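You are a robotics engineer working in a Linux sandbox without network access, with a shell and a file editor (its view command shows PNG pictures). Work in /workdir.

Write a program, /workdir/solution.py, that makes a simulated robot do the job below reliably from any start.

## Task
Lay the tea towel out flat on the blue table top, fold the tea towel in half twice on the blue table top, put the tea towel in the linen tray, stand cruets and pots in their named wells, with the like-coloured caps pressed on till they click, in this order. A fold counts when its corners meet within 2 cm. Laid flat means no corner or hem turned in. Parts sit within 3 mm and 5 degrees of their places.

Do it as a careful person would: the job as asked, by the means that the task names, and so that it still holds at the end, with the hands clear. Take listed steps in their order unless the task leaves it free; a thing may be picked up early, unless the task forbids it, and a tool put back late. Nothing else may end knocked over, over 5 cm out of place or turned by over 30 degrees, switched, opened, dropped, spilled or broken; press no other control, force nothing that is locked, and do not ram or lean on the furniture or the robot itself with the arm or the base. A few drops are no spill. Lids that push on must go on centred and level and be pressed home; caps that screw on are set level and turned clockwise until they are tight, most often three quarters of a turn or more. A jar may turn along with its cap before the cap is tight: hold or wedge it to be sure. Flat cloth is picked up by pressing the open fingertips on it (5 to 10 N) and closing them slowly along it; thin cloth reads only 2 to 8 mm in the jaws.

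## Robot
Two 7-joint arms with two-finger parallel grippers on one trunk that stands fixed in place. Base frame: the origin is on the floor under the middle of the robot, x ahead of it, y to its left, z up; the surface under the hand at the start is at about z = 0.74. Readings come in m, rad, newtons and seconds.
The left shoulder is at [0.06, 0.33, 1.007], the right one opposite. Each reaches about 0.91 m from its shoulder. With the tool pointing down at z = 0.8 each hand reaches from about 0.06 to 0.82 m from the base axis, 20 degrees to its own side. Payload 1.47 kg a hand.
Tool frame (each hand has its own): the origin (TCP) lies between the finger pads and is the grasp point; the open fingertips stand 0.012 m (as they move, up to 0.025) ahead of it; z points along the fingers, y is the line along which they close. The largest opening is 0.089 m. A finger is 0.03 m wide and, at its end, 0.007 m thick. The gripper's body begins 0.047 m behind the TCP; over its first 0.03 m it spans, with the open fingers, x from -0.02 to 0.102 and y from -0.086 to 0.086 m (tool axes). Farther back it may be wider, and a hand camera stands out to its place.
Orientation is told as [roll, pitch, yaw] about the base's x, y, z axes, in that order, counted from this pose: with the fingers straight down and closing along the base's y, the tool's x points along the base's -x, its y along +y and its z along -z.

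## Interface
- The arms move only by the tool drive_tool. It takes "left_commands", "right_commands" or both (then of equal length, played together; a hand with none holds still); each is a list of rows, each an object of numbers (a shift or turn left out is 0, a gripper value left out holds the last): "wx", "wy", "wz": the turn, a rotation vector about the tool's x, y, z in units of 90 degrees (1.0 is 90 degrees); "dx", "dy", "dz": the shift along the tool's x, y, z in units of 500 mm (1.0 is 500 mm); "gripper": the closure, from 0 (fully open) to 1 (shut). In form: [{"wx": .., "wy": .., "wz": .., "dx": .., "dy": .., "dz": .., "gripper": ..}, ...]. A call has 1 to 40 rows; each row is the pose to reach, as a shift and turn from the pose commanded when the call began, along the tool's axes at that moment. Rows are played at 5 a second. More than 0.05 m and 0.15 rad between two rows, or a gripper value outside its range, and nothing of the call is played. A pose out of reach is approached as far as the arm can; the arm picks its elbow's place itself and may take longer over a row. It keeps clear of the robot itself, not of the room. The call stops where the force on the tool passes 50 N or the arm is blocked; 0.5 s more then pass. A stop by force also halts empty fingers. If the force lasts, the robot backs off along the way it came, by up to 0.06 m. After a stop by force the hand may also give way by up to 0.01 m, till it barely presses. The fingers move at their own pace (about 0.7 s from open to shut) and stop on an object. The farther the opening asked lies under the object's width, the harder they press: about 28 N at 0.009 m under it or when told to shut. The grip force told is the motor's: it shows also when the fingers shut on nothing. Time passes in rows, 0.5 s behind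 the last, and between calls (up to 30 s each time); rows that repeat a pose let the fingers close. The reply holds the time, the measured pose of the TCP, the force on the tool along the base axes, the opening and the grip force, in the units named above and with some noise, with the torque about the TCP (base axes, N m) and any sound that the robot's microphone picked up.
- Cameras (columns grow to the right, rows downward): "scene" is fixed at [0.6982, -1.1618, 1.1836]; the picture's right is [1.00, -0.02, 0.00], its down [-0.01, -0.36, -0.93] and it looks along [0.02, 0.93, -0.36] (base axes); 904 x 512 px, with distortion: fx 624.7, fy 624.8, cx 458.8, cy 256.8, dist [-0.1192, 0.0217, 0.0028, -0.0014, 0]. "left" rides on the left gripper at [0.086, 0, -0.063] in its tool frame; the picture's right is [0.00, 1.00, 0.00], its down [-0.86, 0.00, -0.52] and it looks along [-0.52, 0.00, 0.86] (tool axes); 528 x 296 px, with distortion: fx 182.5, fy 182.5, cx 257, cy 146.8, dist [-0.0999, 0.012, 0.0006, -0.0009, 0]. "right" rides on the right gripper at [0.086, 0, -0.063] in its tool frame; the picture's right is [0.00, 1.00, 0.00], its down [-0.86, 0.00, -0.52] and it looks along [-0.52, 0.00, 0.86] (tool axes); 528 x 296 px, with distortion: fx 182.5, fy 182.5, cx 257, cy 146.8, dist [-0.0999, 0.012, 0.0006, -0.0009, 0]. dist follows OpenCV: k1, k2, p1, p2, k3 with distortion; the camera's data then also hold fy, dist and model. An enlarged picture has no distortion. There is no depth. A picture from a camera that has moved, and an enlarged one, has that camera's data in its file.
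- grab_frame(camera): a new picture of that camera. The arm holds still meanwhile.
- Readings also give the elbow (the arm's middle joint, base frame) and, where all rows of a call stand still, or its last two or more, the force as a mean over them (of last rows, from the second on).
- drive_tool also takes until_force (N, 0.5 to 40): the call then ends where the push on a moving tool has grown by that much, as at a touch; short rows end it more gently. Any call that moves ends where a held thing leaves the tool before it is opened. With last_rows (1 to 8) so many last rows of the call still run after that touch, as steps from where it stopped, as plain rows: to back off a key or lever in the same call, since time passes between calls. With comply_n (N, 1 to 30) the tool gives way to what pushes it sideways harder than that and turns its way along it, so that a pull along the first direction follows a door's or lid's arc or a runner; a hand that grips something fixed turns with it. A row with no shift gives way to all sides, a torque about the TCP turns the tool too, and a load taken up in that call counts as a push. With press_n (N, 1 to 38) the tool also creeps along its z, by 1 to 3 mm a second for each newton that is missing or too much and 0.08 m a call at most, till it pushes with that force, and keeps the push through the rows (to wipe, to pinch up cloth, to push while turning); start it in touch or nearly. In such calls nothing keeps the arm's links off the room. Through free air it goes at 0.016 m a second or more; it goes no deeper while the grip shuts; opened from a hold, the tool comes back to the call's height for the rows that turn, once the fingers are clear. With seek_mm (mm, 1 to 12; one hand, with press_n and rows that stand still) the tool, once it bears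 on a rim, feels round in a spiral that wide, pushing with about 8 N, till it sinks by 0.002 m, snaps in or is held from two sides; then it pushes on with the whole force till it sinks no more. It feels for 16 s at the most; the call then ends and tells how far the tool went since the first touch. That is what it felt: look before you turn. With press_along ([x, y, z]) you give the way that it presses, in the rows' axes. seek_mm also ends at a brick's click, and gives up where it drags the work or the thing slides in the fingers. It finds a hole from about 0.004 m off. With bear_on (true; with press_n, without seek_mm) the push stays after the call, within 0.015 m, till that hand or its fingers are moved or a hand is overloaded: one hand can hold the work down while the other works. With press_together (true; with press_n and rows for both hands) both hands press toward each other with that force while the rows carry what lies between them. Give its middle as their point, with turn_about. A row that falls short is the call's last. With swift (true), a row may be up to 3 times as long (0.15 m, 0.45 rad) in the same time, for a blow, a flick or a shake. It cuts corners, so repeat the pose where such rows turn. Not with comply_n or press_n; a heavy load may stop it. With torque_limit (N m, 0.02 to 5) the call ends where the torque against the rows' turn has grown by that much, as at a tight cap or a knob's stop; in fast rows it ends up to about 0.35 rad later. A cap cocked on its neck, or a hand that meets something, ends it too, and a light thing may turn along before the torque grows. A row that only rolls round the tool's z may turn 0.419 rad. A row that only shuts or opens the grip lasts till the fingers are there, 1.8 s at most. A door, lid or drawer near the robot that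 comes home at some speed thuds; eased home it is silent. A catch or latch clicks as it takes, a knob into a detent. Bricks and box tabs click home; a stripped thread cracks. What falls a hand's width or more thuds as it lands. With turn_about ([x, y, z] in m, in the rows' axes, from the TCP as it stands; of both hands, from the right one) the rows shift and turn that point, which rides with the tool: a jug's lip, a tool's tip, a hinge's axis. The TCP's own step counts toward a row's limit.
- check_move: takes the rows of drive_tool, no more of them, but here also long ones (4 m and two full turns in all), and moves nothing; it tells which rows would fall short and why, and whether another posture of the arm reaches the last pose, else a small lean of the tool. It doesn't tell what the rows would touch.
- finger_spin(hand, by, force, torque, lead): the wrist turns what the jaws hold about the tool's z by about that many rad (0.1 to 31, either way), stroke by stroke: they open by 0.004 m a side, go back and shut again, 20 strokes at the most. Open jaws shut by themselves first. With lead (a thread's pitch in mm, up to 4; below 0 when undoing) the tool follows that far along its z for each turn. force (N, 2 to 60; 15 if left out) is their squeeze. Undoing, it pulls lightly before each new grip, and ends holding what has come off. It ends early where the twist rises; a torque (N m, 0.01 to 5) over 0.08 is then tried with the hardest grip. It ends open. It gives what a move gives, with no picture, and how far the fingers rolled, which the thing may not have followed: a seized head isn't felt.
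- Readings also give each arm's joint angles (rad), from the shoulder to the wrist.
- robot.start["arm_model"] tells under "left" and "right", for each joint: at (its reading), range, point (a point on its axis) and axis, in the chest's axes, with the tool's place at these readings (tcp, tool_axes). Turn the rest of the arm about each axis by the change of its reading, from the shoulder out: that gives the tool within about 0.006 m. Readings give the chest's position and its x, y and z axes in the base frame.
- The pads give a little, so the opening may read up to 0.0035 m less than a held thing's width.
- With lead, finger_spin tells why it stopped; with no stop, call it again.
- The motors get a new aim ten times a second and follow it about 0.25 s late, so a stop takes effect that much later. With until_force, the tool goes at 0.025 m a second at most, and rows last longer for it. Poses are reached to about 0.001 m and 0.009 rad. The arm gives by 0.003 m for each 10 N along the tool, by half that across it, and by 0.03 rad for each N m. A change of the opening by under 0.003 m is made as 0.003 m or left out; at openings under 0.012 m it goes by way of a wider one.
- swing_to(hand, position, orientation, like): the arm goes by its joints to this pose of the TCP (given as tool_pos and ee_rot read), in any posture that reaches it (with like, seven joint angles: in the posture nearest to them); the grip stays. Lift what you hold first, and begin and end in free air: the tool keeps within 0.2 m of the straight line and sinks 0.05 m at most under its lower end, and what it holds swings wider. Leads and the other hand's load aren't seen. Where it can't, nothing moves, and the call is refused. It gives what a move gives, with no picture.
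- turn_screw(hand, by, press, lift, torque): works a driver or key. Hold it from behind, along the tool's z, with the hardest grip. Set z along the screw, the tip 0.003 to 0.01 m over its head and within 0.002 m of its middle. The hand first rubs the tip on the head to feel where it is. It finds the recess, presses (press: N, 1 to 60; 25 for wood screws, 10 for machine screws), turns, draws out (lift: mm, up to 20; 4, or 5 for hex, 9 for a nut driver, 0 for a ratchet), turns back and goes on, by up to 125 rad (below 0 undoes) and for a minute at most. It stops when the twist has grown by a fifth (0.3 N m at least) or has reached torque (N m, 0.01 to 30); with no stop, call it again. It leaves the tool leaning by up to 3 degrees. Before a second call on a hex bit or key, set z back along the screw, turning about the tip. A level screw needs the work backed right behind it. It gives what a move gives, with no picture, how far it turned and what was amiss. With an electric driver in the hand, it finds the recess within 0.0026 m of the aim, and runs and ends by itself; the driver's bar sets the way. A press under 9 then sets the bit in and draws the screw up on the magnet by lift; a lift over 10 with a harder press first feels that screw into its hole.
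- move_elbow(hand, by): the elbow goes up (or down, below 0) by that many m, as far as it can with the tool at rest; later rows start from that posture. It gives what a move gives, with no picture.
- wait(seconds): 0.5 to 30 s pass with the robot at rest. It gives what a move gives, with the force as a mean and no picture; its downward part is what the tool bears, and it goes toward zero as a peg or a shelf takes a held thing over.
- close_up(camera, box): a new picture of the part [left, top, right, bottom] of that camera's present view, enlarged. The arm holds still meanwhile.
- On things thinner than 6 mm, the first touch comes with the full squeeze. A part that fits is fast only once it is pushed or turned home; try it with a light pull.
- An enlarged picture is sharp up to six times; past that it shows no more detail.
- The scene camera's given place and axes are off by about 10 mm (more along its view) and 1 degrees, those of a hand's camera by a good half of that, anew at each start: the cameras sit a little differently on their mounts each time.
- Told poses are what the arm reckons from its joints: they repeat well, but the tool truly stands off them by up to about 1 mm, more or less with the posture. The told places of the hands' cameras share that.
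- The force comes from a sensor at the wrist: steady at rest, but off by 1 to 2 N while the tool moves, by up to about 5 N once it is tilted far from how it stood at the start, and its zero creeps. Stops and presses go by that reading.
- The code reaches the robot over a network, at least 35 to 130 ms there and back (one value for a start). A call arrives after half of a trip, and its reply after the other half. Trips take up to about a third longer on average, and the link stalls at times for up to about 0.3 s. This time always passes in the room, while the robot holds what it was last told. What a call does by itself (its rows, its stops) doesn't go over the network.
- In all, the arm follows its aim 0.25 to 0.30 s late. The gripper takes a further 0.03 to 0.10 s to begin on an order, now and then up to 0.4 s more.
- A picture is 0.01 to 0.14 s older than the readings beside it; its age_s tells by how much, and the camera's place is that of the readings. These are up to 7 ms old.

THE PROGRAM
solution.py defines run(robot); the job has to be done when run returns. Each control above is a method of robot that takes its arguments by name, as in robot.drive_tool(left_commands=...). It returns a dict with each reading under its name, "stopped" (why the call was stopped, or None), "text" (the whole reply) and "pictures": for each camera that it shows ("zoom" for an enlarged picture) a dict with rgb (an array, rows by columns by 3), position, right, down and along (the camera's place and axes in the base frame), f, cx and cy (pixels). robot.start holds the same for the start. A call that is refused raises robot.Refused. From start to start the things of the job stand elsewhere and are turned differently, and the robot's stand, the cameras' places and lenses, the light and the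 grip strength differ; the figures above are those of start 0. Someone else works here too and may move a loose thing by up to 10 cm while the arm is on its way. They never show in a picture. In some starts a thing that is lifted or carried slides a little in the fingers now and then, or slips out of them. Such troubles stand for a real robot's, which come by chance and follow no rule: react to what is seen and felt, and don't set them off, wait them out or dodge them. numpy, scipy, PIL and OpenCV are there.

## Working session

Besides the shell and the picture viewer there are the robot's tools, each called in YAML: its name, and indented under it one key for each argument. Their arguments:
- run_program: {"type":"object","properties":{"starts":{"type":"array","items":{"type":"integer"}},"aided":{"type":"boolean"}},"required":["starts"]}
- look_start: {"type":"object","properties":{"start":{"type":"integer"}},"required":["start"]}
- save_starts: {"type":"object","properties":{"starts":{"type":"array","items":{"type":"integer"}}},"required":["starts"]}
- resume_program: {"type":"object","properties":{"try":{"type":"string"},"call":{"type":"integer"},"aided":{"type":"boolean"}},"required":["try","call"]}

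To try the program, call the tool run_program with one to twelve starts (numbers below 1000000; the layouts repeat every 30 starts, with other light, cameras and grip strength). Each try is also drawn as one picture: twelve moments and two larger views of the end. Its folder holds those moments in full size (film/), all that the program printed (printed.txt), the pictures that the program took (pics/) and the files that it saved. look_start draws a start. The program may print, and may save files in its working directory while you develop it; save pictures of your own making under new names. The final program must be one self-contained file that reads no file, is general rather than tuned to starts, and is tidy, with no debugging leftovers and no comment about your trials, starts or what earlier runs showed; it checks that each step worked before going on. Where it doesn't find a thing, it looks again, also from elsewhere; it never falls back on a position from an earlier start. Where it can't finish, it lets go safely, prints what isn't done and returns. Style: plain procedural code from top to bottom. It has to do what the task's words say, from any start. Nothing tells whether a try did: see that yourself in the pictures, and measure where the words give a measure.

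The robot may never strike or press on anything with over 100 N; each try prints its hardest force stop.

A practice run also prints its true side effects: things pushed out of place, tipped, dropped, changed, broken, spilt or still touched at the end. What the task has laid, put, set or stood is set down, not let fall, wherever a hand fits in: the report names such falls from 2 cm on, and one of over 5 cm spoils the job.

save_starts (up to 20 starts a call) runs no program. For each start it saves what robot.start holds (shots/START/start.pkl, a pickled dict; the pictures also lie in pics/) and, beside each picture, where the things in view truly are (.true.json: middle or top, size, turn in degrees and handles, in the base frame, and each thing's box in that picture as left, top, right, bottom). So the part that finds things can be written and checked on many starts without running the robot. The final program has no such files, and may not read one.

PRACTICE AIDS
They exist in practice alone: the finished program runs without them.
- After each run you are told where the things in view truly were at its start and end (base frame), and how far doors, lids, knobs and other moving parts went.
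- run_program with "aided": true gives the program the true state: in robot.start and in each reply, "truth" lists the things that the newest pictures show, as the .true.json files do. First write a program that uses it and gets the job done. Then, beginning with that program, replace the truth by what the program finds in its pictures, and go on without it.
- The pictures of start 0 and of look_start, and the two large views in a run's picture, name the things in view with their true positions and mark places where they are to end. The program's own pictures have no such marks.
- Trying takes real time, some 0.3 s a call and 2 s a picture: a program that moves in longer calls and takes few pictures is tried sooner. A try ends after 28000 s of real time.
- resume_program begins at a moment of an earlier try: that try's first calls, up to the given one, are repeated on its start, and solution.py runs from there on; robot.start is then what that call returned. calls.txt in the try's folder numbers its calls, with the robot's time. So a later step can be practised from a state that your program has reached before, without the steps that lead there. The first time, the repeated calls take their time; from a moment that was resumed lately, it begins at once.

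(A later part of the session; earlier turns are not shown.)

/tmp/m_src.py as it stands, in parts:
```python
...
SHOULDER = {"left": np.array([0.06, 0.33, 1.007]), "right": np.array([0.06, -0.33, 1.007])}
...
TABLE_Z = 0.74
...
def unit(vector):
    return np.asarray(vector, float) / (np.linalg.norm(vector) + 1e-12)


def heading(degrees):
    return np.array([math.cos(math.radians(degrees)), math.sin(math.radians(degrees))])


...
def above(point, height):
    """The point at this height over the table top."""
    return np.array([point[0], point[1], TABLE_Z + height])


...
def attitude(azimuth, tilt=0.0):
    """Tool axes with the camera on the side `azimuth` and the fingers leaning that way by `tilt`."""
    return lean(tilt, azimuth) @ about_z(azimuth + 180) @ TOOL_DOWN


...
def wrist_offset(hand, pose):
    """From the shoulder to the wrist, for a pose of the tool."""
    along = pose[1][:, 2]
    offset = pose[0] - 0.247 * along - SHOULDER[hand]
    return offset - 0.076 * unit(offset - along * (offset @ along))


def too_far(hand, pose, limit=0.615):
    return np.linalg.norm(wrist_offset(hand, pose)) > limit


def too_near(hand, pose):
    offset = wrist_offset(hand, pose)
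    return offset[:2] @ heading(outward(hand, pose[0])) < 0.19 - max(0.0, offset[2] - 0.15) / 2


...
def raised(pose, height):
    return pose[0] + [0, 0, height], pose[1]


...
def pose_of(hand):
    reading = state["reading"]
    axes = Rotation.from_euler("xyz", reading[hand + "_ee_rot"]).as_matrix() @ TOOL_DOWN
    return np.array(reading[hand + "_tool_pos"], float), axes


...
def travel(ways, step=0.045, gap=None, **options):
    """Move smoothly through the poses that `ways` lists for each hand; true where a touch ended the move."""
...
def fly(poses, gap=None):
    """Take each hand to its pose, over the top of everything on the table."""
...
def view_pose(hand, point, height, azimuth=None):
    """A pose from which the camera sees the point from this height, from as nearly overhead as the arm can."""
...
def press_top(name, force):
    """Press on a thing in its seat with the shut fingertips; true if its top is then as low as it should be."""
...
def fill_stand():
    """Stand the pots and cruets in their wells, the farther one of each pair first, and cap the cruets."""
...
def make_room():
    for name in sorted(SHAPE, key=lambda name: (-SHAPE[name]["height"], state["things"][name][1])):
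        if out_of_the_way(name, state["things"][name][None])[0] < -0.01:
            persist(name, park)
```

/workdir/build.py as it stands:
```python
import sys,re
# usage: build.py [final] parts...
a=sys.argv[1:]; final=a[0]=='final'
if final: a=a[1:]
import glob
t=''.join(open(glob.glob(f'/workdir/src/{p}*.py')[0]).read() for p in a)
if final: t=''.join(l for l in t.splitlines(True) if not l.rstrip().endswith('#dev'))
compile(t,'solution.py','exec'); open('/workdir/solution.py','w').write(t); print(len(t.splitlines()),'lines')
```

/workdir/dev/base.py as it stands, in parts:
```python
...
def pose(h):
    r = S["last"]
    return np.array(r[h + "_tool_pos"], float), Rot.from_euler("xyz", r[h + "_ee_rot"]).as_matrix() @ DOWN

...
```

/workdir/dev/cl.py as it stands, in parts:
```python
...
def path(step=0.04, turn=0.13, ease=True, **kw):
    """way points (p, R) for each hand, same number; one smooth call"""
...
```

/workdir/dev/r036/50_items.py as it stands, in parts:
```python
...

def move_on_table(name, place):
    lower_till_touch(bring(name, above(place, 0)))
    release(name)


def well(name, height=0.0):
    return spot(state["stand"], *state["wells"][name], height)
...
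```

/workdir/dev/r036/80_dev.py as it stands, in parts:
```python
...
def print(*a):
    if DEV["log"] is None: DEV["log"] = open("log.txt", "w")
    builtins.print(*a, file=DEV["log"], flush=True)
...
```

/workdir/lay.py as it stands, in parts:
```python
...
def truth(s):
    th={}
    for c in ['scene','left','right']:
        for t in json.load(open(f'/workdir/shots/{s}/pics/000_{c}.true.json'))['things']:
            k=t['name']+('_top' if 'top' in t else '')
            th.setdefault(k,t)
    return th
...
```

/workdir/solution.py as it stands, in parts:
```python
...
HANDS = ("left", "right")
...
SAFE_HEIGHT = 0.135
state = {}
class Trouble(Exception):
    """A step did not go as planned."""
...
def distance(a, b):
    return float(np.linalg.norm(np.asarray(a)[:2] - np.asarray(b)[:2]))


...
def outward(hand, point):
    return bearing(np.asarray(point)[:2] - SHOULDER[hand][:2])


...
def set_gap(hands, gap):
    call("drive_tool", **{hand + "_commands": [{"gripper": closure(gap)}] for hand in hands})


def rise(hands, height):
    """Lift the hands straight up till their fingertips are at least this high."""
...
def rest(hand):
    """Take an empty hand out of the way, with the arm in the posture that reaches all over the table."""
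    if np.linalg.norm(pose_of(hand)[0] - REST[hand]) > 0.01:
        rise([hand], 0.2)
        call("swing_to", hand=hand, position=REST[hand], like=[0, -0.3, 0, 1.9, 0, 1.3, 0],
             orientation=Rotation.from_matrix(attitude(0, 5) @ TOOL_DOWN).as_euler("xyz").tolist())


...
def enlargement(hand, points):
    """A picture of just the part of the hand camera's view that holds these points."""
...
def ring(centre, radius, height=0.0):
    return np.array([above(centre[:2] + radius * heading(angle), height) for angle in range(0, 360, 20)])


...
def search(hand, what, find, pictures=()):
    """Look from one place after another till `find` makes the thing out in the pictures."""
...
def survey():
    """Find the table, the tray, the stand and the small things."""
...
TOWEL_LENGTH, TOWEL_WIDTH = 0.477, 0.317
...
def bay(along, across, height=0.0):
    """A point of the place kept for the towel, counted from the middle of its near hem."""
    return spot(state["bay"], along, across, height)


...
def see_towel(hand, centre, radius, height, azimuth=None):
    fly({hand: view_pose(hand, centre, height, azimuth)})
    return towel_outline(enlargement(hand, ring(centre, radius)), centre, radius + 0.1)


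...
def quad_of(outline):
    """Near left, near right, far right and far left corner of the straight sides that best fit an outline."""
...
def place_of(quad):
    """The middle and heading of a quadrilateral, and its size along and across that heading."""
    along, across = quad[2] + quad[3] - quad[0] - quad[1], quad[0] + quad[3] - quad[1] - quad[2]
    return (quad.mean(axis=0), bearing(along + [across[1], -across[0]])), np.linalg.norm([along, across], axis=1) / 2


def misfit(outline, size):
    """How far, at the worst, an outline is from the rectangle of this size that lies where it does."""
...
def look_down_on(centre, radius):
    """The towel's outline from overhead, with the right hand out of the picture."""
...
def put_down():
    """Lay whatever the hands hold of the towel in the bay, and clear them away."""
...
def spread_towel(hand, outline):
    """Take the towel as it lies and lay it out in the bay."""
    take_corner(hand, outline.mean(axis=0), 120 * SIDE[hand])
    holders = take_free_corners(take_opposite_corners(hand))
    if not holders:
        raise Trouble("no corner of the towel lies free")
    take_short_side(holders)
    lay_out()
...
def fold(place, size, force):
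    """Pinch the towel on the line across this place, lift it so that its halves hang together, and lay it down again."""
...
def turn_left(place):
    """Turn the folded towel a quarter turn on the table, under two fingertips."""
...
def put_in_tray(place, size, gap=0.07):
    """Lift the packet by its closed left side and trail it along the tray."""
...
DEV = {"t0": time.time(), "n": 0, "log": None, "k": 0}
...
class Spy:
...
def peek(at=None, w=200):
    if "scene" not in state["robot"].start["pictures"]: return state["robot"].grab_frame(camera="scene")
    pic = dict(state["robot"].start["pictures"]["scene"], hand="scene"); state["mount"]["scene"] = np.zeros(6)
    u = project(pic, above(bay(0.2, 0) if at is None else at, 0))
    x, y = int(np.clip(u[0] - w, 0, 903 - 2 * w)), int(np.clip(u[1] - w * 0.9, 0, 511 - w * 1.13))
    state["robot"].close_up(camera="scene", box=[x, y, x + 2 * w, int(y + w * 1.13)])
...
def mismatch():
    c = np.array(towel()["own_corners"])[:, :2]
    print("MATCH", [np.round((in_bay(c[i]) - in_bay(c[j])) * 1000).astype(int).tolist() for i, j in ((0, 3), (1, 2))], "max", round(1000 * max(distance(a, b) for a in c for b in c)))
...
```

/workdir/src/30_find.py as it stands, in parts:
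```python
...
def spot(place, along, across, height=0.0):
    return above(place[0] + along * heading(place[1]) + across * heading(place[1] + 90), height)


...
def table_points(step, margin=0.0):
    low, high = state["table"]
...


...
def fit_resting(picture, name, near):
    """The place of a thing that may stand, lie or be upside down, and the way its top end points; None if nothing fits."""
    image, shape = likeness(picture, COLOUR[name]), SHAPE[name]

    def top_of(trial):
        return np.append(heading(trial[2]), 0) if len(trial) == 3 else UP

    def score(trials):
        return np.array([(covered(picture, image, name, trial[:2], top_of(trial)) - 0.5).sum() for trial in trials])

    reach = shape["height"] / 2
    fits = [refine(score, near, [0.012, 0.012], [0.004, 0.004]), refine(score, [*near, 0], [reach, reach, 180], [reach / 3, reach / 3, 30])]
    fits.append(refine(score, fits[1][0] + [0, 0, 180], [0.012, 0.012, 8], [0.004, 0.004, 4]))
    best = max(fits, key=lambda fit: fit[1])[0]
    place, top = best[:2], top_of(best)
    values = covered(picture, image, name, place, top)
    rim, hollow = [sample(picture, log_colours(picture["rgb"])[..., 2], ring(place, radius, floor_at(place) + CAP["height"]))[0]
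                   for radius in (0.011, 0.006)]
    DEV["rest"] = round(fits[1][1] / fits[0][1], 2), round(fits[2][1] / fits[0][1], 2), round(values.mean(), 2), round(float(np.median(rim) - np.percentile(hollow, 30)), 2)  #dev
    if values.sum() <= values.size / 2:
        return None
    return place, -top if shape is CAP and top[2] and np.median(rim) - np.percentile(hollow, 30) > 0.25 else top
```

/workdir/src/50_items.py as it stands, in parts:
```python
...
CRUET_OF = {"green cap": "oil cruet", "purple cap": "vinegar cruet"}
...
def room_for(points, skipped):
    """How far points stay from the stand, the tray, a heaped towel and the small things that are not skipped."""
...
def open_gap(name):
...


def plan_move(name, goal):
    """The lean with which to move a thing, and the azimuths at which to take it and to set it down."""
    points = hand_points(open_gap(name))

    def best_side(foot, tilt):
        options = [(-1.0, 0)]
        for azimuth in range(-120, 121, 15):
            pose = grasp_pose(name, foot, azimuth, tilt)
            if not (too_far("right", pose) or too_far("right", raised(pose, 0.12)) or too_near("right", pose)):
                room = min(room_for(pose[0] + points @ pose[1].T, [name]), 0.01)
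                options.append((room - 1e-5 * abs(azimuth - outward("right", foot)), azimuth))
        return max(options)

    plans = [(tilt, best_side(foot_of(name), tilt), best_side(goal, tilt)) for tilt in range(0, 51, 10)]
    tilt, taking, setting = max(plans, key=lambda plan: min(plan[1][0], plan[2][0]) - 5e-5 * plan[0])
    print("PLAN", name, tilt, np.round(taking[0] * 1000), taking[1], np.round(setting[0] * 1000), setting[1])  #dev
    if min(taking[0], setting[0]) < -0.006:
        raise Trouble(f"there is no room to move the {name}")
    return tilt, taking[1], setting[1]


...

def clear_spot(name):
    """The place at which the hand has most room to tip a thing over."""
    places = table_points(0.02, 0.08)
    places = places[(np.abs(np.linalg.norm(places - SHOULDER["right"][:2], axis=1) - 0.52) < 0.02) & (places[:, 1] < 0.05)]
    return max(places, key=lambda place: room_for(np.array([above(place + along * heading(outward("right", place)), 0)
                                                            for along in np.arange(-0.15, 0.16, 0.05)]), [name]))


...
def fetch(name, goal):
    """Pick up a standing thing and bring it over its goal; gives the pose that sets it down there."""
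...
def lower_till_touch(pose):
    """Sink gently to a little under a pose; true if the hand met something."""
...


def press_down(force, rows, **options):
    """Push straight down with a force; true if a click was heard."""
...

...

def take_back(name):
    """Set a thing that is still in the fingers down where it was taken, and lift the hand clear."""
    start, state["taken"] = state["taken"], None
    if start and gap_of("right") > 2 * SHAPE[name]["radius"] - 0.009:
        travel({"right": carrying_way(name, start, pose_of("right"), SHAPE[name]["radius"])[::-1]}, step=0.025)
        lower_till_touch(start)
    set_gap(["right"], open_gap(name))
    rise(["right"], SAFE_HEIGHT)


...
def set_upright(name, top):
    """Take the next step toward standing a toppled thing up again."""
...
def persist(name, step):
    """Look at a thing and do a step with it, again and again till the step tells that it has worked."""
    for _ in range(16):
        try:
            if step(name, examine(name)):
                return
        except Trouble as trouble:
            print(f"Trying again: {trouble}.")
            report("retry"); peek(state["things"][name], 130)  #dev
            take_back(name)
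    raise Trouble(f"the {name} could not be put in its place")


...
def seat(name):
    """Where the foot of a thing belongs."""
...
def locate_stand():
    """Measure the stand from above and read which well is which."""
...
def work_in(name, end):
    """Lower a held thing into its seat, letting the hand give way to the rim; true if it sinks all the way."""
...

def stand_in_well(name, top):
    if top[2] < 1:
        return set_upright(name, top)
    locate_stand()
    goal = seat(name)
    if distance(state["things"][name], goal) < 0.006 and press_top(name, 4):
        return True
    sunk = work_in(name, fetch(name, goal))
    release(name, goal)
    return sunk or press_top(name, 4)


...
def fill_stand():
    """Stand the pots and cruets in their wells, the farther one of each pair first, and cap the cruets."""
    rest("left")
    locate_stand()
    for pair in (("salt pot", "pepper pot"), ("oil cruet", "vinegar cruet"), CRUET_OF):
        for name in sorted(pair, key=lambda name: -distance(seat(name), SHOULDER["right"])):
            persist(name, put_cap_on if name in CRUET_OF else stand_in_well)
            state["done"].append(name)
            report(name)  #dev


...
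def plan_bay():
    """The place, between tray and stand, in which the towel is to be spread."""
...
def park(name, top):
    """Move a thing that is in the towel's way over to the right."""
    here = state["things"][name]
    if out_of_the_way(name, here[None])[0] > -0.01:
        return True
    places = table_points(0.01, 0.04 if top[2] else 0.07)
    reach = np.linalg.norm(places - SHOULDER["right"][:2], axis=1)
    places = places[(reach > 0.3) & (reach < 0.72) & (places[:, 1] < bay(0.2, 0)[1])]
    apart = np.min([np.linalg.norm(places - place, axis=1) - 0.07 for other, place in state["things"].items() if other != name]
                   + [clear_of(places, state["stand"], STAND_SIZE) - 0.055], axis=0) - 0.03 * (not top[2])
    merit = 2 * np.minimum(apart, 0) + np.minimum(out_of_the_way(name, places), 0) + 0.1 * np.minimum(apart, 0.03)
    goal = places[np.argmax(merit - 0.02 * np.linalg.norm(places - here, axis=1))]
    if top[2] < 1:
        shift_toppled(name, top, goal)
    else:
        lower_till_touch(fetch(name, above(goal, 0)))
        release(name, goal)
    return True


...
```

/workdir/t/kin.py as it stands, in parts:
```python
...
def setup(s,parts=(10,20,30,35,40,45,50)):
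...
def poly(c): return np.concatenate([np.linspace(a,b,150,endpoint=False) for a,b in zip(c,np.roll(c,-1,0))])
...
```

```bash
cd /workdir && cat > t/kin2.py <<'E'
# kinematic dry run of the item stage
import sys; sys.path.insert(0,'/workdir/t')
from kin import *
for s in map(int,sys.argv[2:]):
    m,S,f,th=setup(s); S.update(done=[],taken=None,wells=None); m.report=lambda *a:0; m.miss=lambda *a:0
    m.enlargement=lambda *a:{}; m.close_view=lambda *a:{}; m.measure=lambda p,n:S['things'][n]
    S['heap']=poly(np.array(th['tea towel']['corners'])[:,:2])[::10]
    rng=np.random.default_rng(s); tops={n:m.UP for n in m.SHAPE}; ops=[]
    def examine(n):
        m.fly({"right": m.view_pose("right", S['things'][n], 0.27)}, gap=m.FULL_GAP); return tops[n]
    m.examine=examine
    def stand():
        S['wells']={'oil cruet':(.033,.04),'vinegar cruet':(-.033,.04),'salt pot':(.033,-.03),'pepper pot':(-.033,-.03)}
        m.fly({"right": m.view_pose("right", S['stand'][0], 0.28)}, gap=m.FULL_GAP)
    m.locate_stand=stand; m.holds=lambda n:True
    lt=m.lower_till_touch; m.lower_till_touch=lambda p:m.travel({'right':[p]}) or True
    m.press_down=lambda *a,**k:True
    g0=m.grasp; r0=m.release
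    def grasp(n,p,c): g0(n,p,c); S['ax']=m.pose_of('right')[1]
    def release(n,p):
        t=m.pose_of('right')[1]@S['ax'].T@tops[n]; tops[n]=m.UP*np.sign(t[2]) if abs(t[2])>.7 else m.unit(t*[1,1,0]); ops.append(n[0]+str(int(tops[n][2]))); r0(n,p)
    m.grasp=grasp; m.release=release
    tb=m.take_back; m.take_back=lambda n:(ops.append('FAIL'+n[:3]+str(sys.exc_info()[1])[:25]),tb(n))
    try:
        m.make_room(); S['heap']=[]
        if int(sys.argv[1]):
            for n in m.SHAPE: tops[n]=-m.UP if n=='green cap' else np.append(m.heading(rng.uniform(-180,180)),0)
        else:
            pc=m.put_cap_on; m.put_cap_on=lambda n,t:pc(n,t) and m.press_top(n,26)
        m.fill_stand()
    except m.Trouble as e: print('TROUBLE',e)
    print(s,'t%.0f'%f.r['t'],' '.join(dict.fromkeys(ops) if len(ops)>30 else ops),f.notes,flush=True)
E
export OMP_NUM_THREADS=1; (python3 t/kin2.py 0 $(seq 0 14) > /tmp/k1.txt 2>&1 & python3 t/kin2.py 0 $(seq 15 29) > /tmp/k2.txt 2>&1; wait); cat /tmp/k1.txt /tmp/k2.txt | cut -c1-260
```

```text
0 t156 p1 s1 p1 o1 v1 g1 p1 {}
1 t140 s1 p1 o1 v1 g1 p1 {'r J6neg grasp<grasp': 15, 'r J6neg set_gap<grasp': 15, 'r J6neg bring<fetch': 14, 'r J6neg fly<fetch': 1}
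2 t156 o1 s1 p1 o1 v1 g1 p1 {'r J6neg grasp<grasp': 5, 'r J6neg set_gap<grasp': 5, 'r J6neg bring<fetch': 4}
3 t193 o1 v1 g1 s1 p1 o1 v1 g1 p1 {'r J6neg fly<fetch': 3, 'r J6neg bring<fetch': 19, 'r J6neg grasp<grasp': 20, 'r J6neg set_gap<grasp': 20}
4 t136 s1 p1 o1 v1 g1 p1 {}
5 t207 v1 p1 g1 p1 s1 p1 o1 v1 g1 p1 {}
6 t182 o1 v1 s1 p1 o1 v1 g1 p1 {}
7 t180 v1 p1 p1 s1 p1 o1 v1 g1 p1 {}
8 t191 v1 o1 s1 s1 p1 o1 v1 g1 p1 {}
9 t183 o1 p1 g1 s1 p1 o1 v1 g1 p1 {'r J6neg grasp<grasp': 13, 'r J6neg set_gap<grasp': 13, 'r J6neg bring<fetch': 12}
10 t196 v1 o1 p1 s1 p1 o1 v1 g1 p1 {'r J6neg fly<fetch': 19, 'r J6neg grasp<grasp': 40, 'r J6neg set_gap<grasp': 40, 'r J6neg bring<fetch': 38}
11 t162 v1 p1 s1 p1 o1 v1 g1 p1 {}
12 t212 v1 p1 p1 g1 s1 p1 o1 v1 g1 p1 {'r J6neg fly<fetch': 95, 'r J6neg grasp<grasp': 95, 'r J6neg set_gap<grasp': 95, 'r J6neg bring<fetch': 95, 'r short[] bring<fetch': 94, 'r short[] <lambda><work_in': 94, 'r J6neg <lambda><work_in': 95, 'r short[] release
13 t168 v1 p1 s1 p1 o1 v1 g1 p1 {}
14 t186 v1 p1 p1 p1 s1 v1 o1 p1 g1 {}
15 t202 v1 s1 p1 g1 s1 p1 o1 v1 g1 p1 {}
16 t210 o1 p1 p1 g1 s1 p1 o1 v1 g1 p1 {'r J6neg grasp<grasp': 1, 'r J6neg set_gap<grasp': 1, 'r J6neg bring<fetch': 0}
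17 t197 o1 v1 p1 s1 p1 o1 v1 g1 p1 {'r J6neg grasp<grasp': 21, 'r J6neg set_gap<grasp': 21, 'r J6neg bring<fetch': 20, 'r J6neg fly<fetch': 10}
18 t203 v1 p1 p1 g1 s1 p1 o1 v1 g1 p1 {}
19 t204 v1 o1 s1 p1 s1 p1 o1 v1 g1 p1 {}
20 t189 v1 p1 p1 s1 p1 o1 v1 g1 p1 {}
21 t174 v1 g1 s1 p1 o1 v1 g1 p1 {}
22 t188 v1 s1 p1 s1 p1 o1 v1 g1 p1 {}
23 t205 o1 v1 p1 g1 s1 p1 o1 v1 g1 p1 {}
24 t160 o1 s1 p1 o1 v1 g1 p1 {'r J6neg grasp<grasp': 20, 'r J6neg set_gap<grasp': 20, 'r J6neg bring<fetch': 18, 'r J6neg fly<fetch': 2}
25 t170 v1 s1 p1 o1 v1 g1 p1 {'r J6neg grasp<grasp': 11, 'r J6neg set_gap<grasp': 11, 'r J6neg bring<fetch': 10}
26 t191 v1 o1 p1 s1 p1 o1 v1 g1 p1 {}
27 t183 v1 o1 g1 s1 p1 o1 v1 g1 p1 {'r J6neg grasp<grasp': 9, 'r J6neg set_gap<grasp': 9, 'r J6neg bring<fetch': 8}
28 t175 v1 p1 s1 p1 o1 v1 g1 p1 {}
29 t193 v1 o1 p1 s1 p1 o1 v1 g1 p1 {}
```

```bash
cd /workdir && cat > t/j6.py <<'E'
import sys; sys.path.insert(0,'/workdir/t')
from kin import *
for z in (0.01,0.15):
  for r in np.arange(.25,.86,.06):
    m,S,f,th=setup(0); out=[]
    try:
      for tilt in (0,10,20,30,40,50,60):
        ax=m.attitude(20,tilt); p=m.above(m.SHOULDER['right'][:2]+r*m.heading(20),z)-.025*ax[:,2]
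        if m.too_far('right',(p,ax)): out.append('   far'); continue
        m.travel({'right':[(p,ax)]}); w=m.wrist_offset('right',(p,ax)); out.append('%4.0f%s'%(np.degrees(f.q['right'][5]),' n' if m.too_near('right',(p,ax)) else '  '))
    except m.Trouble: pass
    print(z,'%.2f'%r,*out)
E
python3 t/j6.py; python3 - <<'E'
import sys; sys.path.insert(0,'/workdir')
from lay import truth
import numpy as np
print([round(float(np.hypot(*(np.array(truth(s)['wooden cruet stand']['centre'][:2])-[.06,-.33]))),2) for s in range(30)])
E
```

```text
0.01 0.25   24 n   11 n   -1 n  178 n   13 n  -62 n  -67 n
0.01 0.31   24      9 n  -11 n  -36 n  -70 n  -95 n  -95 n
0.01 0.37   26     10     -8    -30 n  -56 n  -82 n  -95 n
0.01 0.43   30     14     -4    -24    -47    -69 n  -89  
0.01 0.49   35     18      1    -19    -39    -59    -78  
0.01 0.55   40     23      6    -12    -32    -51    -68  
0.01 0.61   47     30     12     -6    -24    -42    -59  
0.01 0.67   57     38     19      1    -17    -34    -51  
0.01 0.73    far   48     28      9     -9    -26    -42  
0.01 0.79    far    far    far   19      1    -17    -32  
0.01 0.85    far    far    far    far    far   -4    -20  
0.15 0.25   62 n   57 n   54 n   63 n   75 n   84 n   99 n
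0.15 0.31   56     47 n   37 n   28 n   29 n   56 n   65 n
0.15 0.37   54     42     29     15 n   -2 n  -26 n  -60 n
0.15 0.43   54     40     26     10     -8    -31 n  -57 n
0.15 0.49   56     41     26      9     -9    -30    -52  
0.15 0.55   59     44     28     11     -8    -27    -47  
0.15 0.61   65     48     31     14     -4    -23    -42  
0.15 0.67   75     55     36     18      0    -18    -36  
0.15 0.73    far    far   44     25      6    -12    -29  
0.15 0.79    far    far    far   33     14     -4    -21  
0.15 0.85    far    far    far    far    far    5    -12  
[0.64, 0.72, 0.68, 0.75, 0.62, 0.62, 0.69, 0.67, 0.72, 0.73, 0.76, 0.61, 0.77, 0.66, 0.61, 0.65, 0.76, 0.79, 0.61, 0.64, 0.6, 0.65, 0.65, 0.72, 0.74, 0.73, 0.47, 0.74, 0.65, 0.71]
```

```bash
cd /workdir && python3 - <<'E'
p='src/50_items.py'; s=open(p).read()
a='''            if not (too_far("right", pose) or too_far("right", raised(pose, 0.12)) or too_near("right", pose)):'''
assert a in s
s=s.replace(a,'''            if not (too_far("right", raised(pose, max(0.04, TABLE_Z + 0.15 - pose[0][2])), 0.625) or too_near("right", pose)):''')
s=s.replace("for tilt in range(0, 51, 10)]","for tilt in range(0, 51, 5)]")
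open(p,'w').write(s)
p='t/kin2.py'; s=open(p).read()
s=s.replace("print(s,'t%.0f'","j=max([v for k,v in f.notes.items() if 'J6' in k],default=0); f.notes={k:v for k,v in f.notes.items() if 'J6' not in k}\n    print(s,'J6',-j,'t%.0f'")
s=s.replace("rng=np.random.default_rng(s);","rng=np.random.default_rng(s); m.print=lambda *a:a[0]=='PLAN' and a[2]>=20 and ops.append('<%d %d %d>'%(a[2],a[4],a[6]));")
open(p,'w').write(s)
E
export OMP_NUM_THREADS=1; (python3 t/kin2.py 0 1 3 8 9 10 12 2 > /tmp/k1.txt 2>&1 & python3 t/kin2.py 0 16 17 23 24 25 27 29 > /tmp/k2.txt 2>&1; wait); cat /tmp/k1.txt /tmp/k2.txt | cut -c1-300;  (python3 t/kin2.py 1 0 3 5 7 > /tmp/k1.txt 2>&1 & python3 t/kin2.py 1 12 19 26 29 > /tmp/k2.txt 2>&1; wait); cat /tmp/k1.txt /tmp/k2.txt | cut -c1-500
```

```text
1 J6 -1 t140 s1 p1 <20 0 0> o1 <20 0 -30> v1 <20 15 0> g1 <20 -15 15> p1 {}
3 J6 -10 t191 o1 v1 g1 s1 p1 <30 0 0> o1 <30 -30 -30> v1 <30 15 0> g1 <25 15 0> p1 {}
8 J6 0 t190 v1 o1 s1 s1 p1 o1 v1 g1 p1 {}
9 J6 0 t182 o1 p1 g1 <20 -15 -15> s1 p1 <20 -15 0> o1 v1 <20 0 0> g1 p1 {}
10 J6 -17 t196 v1 o1 p1 <30 -15 0> s1 <20 15 0> p1 o1 v1 <20 0 0> g1 p1 {}
12 J6 -75 t212 v1 p1 p1 g1 s1 p1 <30 -30 -15> o1 <40 -15 -45> v1 <35 0 -15> g1 <30 -15 0> p1 {'r short[5] bring<fetch': 6, 'r short[] bring<fetch': 106, 'r short[7] bring<fetch': 133, 'r short[7] <lambda><work_in': 129, 'r short[7] release<release': 131, 'r short[] fly<press_top': 148, 'r short[] <l
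2 J6 0 t155 o1 s1 p1 o1 v1 g1 p1 {}
16 J6 0 t209 o1 p1 p1 g1 <30 -75 0> s1 p1 <20 0 0> o1 v1 <20 0 0> g1 p1 {}
17 J6 -2 t196 o1 v1 p1 <35 -60 0> s1 <20 0 0> p1 <30 0 0> o1 v1 <30 -15 0> g1 p1 {}
23 J6 0 t204 o1 v1 p1 g1 s1 p1 o1 v1 g1 p1 {}
24 J6 -18 t159 o1 s1 p1 <25 15 0> o1 <25 0 -30> v1 <25 -15 0> g1 <20 -30 0> p1 {}
25 J6 -15 t169 v1 s1 p1 <25 -15 0> o1 <25 30 -30> v1 <25 15 0> g1 <20 60 15> p1 {}
27 J6 0 t182 v1 o1 g1 <25 -15 0> s1 p1 o1 v1 g1 p1 {}
29 J6 0 t194 v1 o1 p1 s1 p1 o1 v1 g1 p1 {}
0 J6 -65 t566 p1 s0 s0 s1 s1 p0 p0 p1 p1 o0 o1 o1 v0 v1 v1 g-1 g0 g0 g1 g1 p0 p-1 p-1 p0 p0 p1 p1 {}
3 J6 -63 t616 o1 v1 g1 s0 s1 p0 p1 o0 <30 30 0> v0 <30 30 -30> g-1 g0 p-1 <25 30 0> {}
5 J6 -64 t584 v1 p1 g1 p1 s0 s1 s1 p0 p1 p1 o0 o1 o1 v0 v1 v1 g-1 g0 g0 g1 g1 p0 p-1 p-1 p0 p0 p1 p1 {}
7 J6 -61 t595 v1 p1 p1 s0 s1 s1 p0 p0 p1 p1 o0 o1 o1 v0 v1 v1 g-1 g0 g0 g1 g1 p0 p-1 p-1 p0 p0 p1 p1 {}
12 J6 -65 t572 v1 p1 g1 s0 s1 p0 o0 o1 <30 15 -15> v0 <40 15 -45> g-1 g0 <35 15 -15> <30 15 0> {}
19 J6 -65 t536 v1 o1 s1 p1 s0 s1 s1 p0 p0 p1 p1 o0 o1 o1 v0 v0 v1 v1 g-1 g0 g0 g1 g1 p0 p1 p1 {}
26 J6 -64 t535 v1 o1 p1 s0 s0 s1 s1 p0 p1 p1 o0 o1 o1 v0 v0 v1 v1 g-1 g0 g0 g1 g1 p0 p1 p1 {}
29 J6 -65 t572 v1 o1 p1 s0 s1 s1 p0 p1 p1 o0 o0 o1 o1 v0 v1 v1 g-1 g0 g0 g1 g1 p0 p-1 p-1 p0 p0 p1 p1 {}
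```

```bash
cd /workdir && python3 - <<'E'
import re
def sub(name,new,s):
    m=re.search(r'^def %s\(.*?(?=^def |^# -----|\Z)'%name,s,re.S|re.M); assert m,name
    return s[:m.start()]+new.strip('\n')+'\n\n\n'+s[m.end():] if new else s[:m.start()]+s[m.end():]
def rep(s,a,b):
    assert a in s,a
    return s.replace(a,b)
p='src/50_items.py'; s=open(p).read()
s=sub('clear_spot','''
def clear_spot(name, reach):
    """The place, this far from the shoulder, at which the leaning hand has most room."""
    places = table_points(0.02, 0.08)
    places = places[(np.abs(np.linalg.norm(places - SHOULDER["right"][:2], axis=1) - reach) < 0.02) & (places[:, 1] < 0.05)]
    return max(places, key=lambda place: room_for(np.array([above(place + along * heading(outward("right", place)), 0)
                                                            for along in np.arange(-0.15, 0.16, 0.05)]), [name]))
''',s)
s=rep(s,'clear_spot(name)\n','clear_spot(name, 0.52)\n')
s=rep(s,'def take_back(','''def move_on_table(name, place):
    lower_till_touch(fetch(name, above(place, 0)))
    release(name, place)


def take_back(''')
s=rep(s,'''        lower_till_touch(fetch(name, above(goal, 0)))
        release(name, goal)
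''','''        move_on_table(name, goal)
''')
s=rep(s,'''    set_gap(["right"], open_gap(name))
    rise(["right"], SAFE_HEIGHT)
''','''    set_gap(["right"], open_gap(name))
    rest("right")
''')
s=rep(s,'''        try:
            if step(name, examine(name)):
''','''        top = examine(name)
        try:
            if step(name, top):
''')
s=sub('stand_in_well','''
def stand_in_well(name, goal):
    if distance(state["things"][name], goal) < 0.006 and press_top(name, 4):
        return True
    sunk = work_in(name, fetch(name, goal))
    release(name, goal)
    return sunk or press_top(name, 4)
''',s)
s=sub('put_cap_on','''
def put_cap_on(name, goal):
    origin = state["things"][name]
    on_neck = work_in(name, fetch(name, goal))
    clicked = press_down(21, 7)
    if not (on_neck or clicked):
        raise Trouble(f"the {name} does not go on")
    release(name, goal)
    if DEV.get("top"): print("CHECK", press_top(name, 26))  #dev
    if not (clicked or press_top(name, 26) or press_top(name, 34)):
        state["things"][name] = origin
        raise Trouble(f"the {name} has not clicked home")
    return True


def put_in_place(name, top):
    """Take a thing to its seat, or a step toward that: upright first, and farther out where the hand has to lean far."""
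    if top[2] < 1:
        return set_upright(name, top)
    locate_stand()
    goal, reach = seat(name), distance(state["things"][name], SHOULDER["right"])
    if reach < 0.6 and plan_move(name, goal)[0] > 11 + 40 * reach:
        return move_on_table(name, clear_spot(name, 0.66))
    return put_cap_on(name, goal) if name in CRUET_OF else stand_in_well(name, goal)
''',s)
s=rep(s,'persist(name, put_cap_on if name in CRUET_OF else stand_in_well)','persist(name, put_in_place)')
s=rep(s,'''    return sunk or press_top(name, 4)''','''    if DEV.get("top"): print("CHECK", press_top(name, 4))  #dev
    return sunk or press_top(name, 4)''')
open(p,'w').write(s)
p='src/30_find.py'; s=open(p).read()
s=rep(s,'best = max(fits, key=lambda fit: fit[1])[0]','best = max(fits, key=lambda fit: fit[1] * (1.03 if len(fit[0]) == 2 else 1))[0]')
open(p,'w').write(s)
p='t/kin2.py'; s=open(p).read()
s=s.replace("pc=m.put_cap_on; m.put_cap_on=lambda n,t:pc(n,t) and m.press_top(n,26)","m.DEV['top']=1")
open(p,'w').write(s)
E
cat > src/90_exp.py <<'E'
def run(robot):
    state.update(robot=Spy(robot), reading=robot.start, mount={hand: np.zeros(6) for hand in HANDS}, things={}, heap=[], wells=None, done=[], taken=None)
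    k = DEV["id"]
    one, two = ((0.044, 8), (0.052, 10))[k % 2], ((0.06, 20), (0.07, 16), (0.08, 16))[k % 3]
    DEV["top"] = k % 4 == 0
    try:
        rest("right"); rest("left")
        survey()
        plan_bay()
        print("BAY", state["bay"], state["table"][0], state["tray"])
        rest("left")
        state["heap"] = see_towel("right", bay(0.2, 0), 0.3, 0.45)[::4]
        make_room()
        DEV["cloth"] = 1
        outline, state["heap"] = state["heap"], []
        print("STATE", repr({k: state[k] for k in ("mount", "bay", "table", "tray", "stand", "blue", "things")}).replace("\n", ""))
        for attempt in range(3):
            print("STAGE flatten")
            try:
                spread_towel(HANDS[1 - attempt % 2], outline)
            except Trouble as trouble:
                print("TROUBLE", trouble)
                peek()
                put_down()
            outline = look_down_on(bay(0.24, 0), 0.33)
            try:
                if misfit(outline, (TOWEL_LENGTH, TOWEL_WIDTH)) < 0.04: break
            except Trouble as trouble:
                print("TROUBLE", trouble)
            if time.time() - DEV["t0"] > 1700: raise Trouble("late")
        else:
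            raise Trouble("not flat")
        print("STAGE fold1")
        quad = quad_of(outline); place, size = place_of(quad)
        fold((spot(place, (TOWEL_LENGTH - size[0]) / 2 - 0.002, 0)[:2], place[1]), (TOWEL_LENGTH, TOWEL_WIDTH), *one)
        outline = look_down_on(bay(0.14, 0), 0.26); mismatch(); misfit(outline, (TOWEL_LENGTH / 2, TOWEL_WIDTH))
        print("STAGE turn")
        outline = look_down_on(turn_left(place_of(quad_of(outline))[0]), 0.26); mismatch(); misfit(outline, (TOWEL_WIDTH, TOWEL_LENGTH / 2))
        print("STAGE fold2")
        place, size = place_of(quad_of(outline))
        fold((spot(place, -0.007, 0)[:2], place[1]), size, *two)
        outline = look_down_on(bay(0.1, 0), 0.22); mismatch(); misfit(outline, (TOWEL_WIDTH / 2, TOWEL_LENGTH / 2))
        print("STAGE tray")
        put_in_tray(*place_of(quad_of(outline)))
        fly({"left": view_pose("left", state["tray"][0] - [0, 0.08], 0.4, 0)})
        DEV["shots"].append(dict(enlargement("left", ring(state["tray"][0], 0.22)), tag="tray", truth=DEV["truth"])); mismatch()
        DEV["cloth"] = 0
        fill_stand()
        rest("right")
        print("STAGE done")
    except (Trouble, robot.Refused) as trouble:
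        print("TROUBLE", trouble)
        peek()
    finally:
        pickle.dump(DEV.get("shots"), open("shots.pkl", "wb"))
E
export OMP_NUM_THREADS=1; (python3 t/kin2.py 0 12 3 10 > /tmp/k1.txt 2>&1 & python3 t/kin2.py 0 17 24 25 > /tmp/k2.txt 2>&1; wait); cat /tmp/k1.txt /tmp/k2.txt | cut -c1-300; python3 build.py 10 20 30 35 40 45 50 80 90; python3 -m pyflakes solution.py 2>&1 | head
```

```text
12 J6 -9 t269 v1 p1 p1 g1 s1 p1 <30 -30 -15> <30 -30 -15> o1 <40 -15 -45> v1 <35 0 -15> g1 <35 15 -15> g1 <30 -15 0> p1 <30 15 0> p1 {}
3 J6 -10 t228 o1 v1 g1 s1 p1 <30 0 0> <30 0 0> o1 <30 -30 -30> v1 <30 30 -30> v1 <30 15 0> <30 15 0> g1 <25 15 0> <25 15 0> p1 {}
10 J6 -4 t231 v1 o1 p1 <30 -15 0> s1 <30 30 0> s1 <20 15 0> <20 15 0> p1 o1 v1 <20 0 0> <20 0 0> g1 p1 {}
17 J6 -5 t231 o1 v1 p1 <35 -60 0> s1 <35 30 0> s1 <20 0 0> <20 0 0> p1 <30 0 0> o1 v1 <30 -15 0> g1 p1 {}
24 J6 -95 t177 o1 s1 p1 <25 15 0> <25 15 0> o1 <25 0 -30> <25 0 -30> v1 <25 -15 0> <25 -15 0> g1 <20 -30 0> <20 -30 0> p1 {'r short[] bring<fetch': 130, 'r short[] <lambda><work_in': 126, 'r short[] release<release': 129, 'r short[] fly<press_top': 146, 'r short[] <lambda><press_top': 145, 'r short[
25 J6 -15 t187 v1 s1 p1 <25 -15 0> <25 -15 0> o1 <25 30 -30> <25 30 -30> v1 <25 15 0> <25 15 0> g1 <20 60 15> <20 60 15> p1 {}
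1737 lines
python3.13: No module named pyflakes
```

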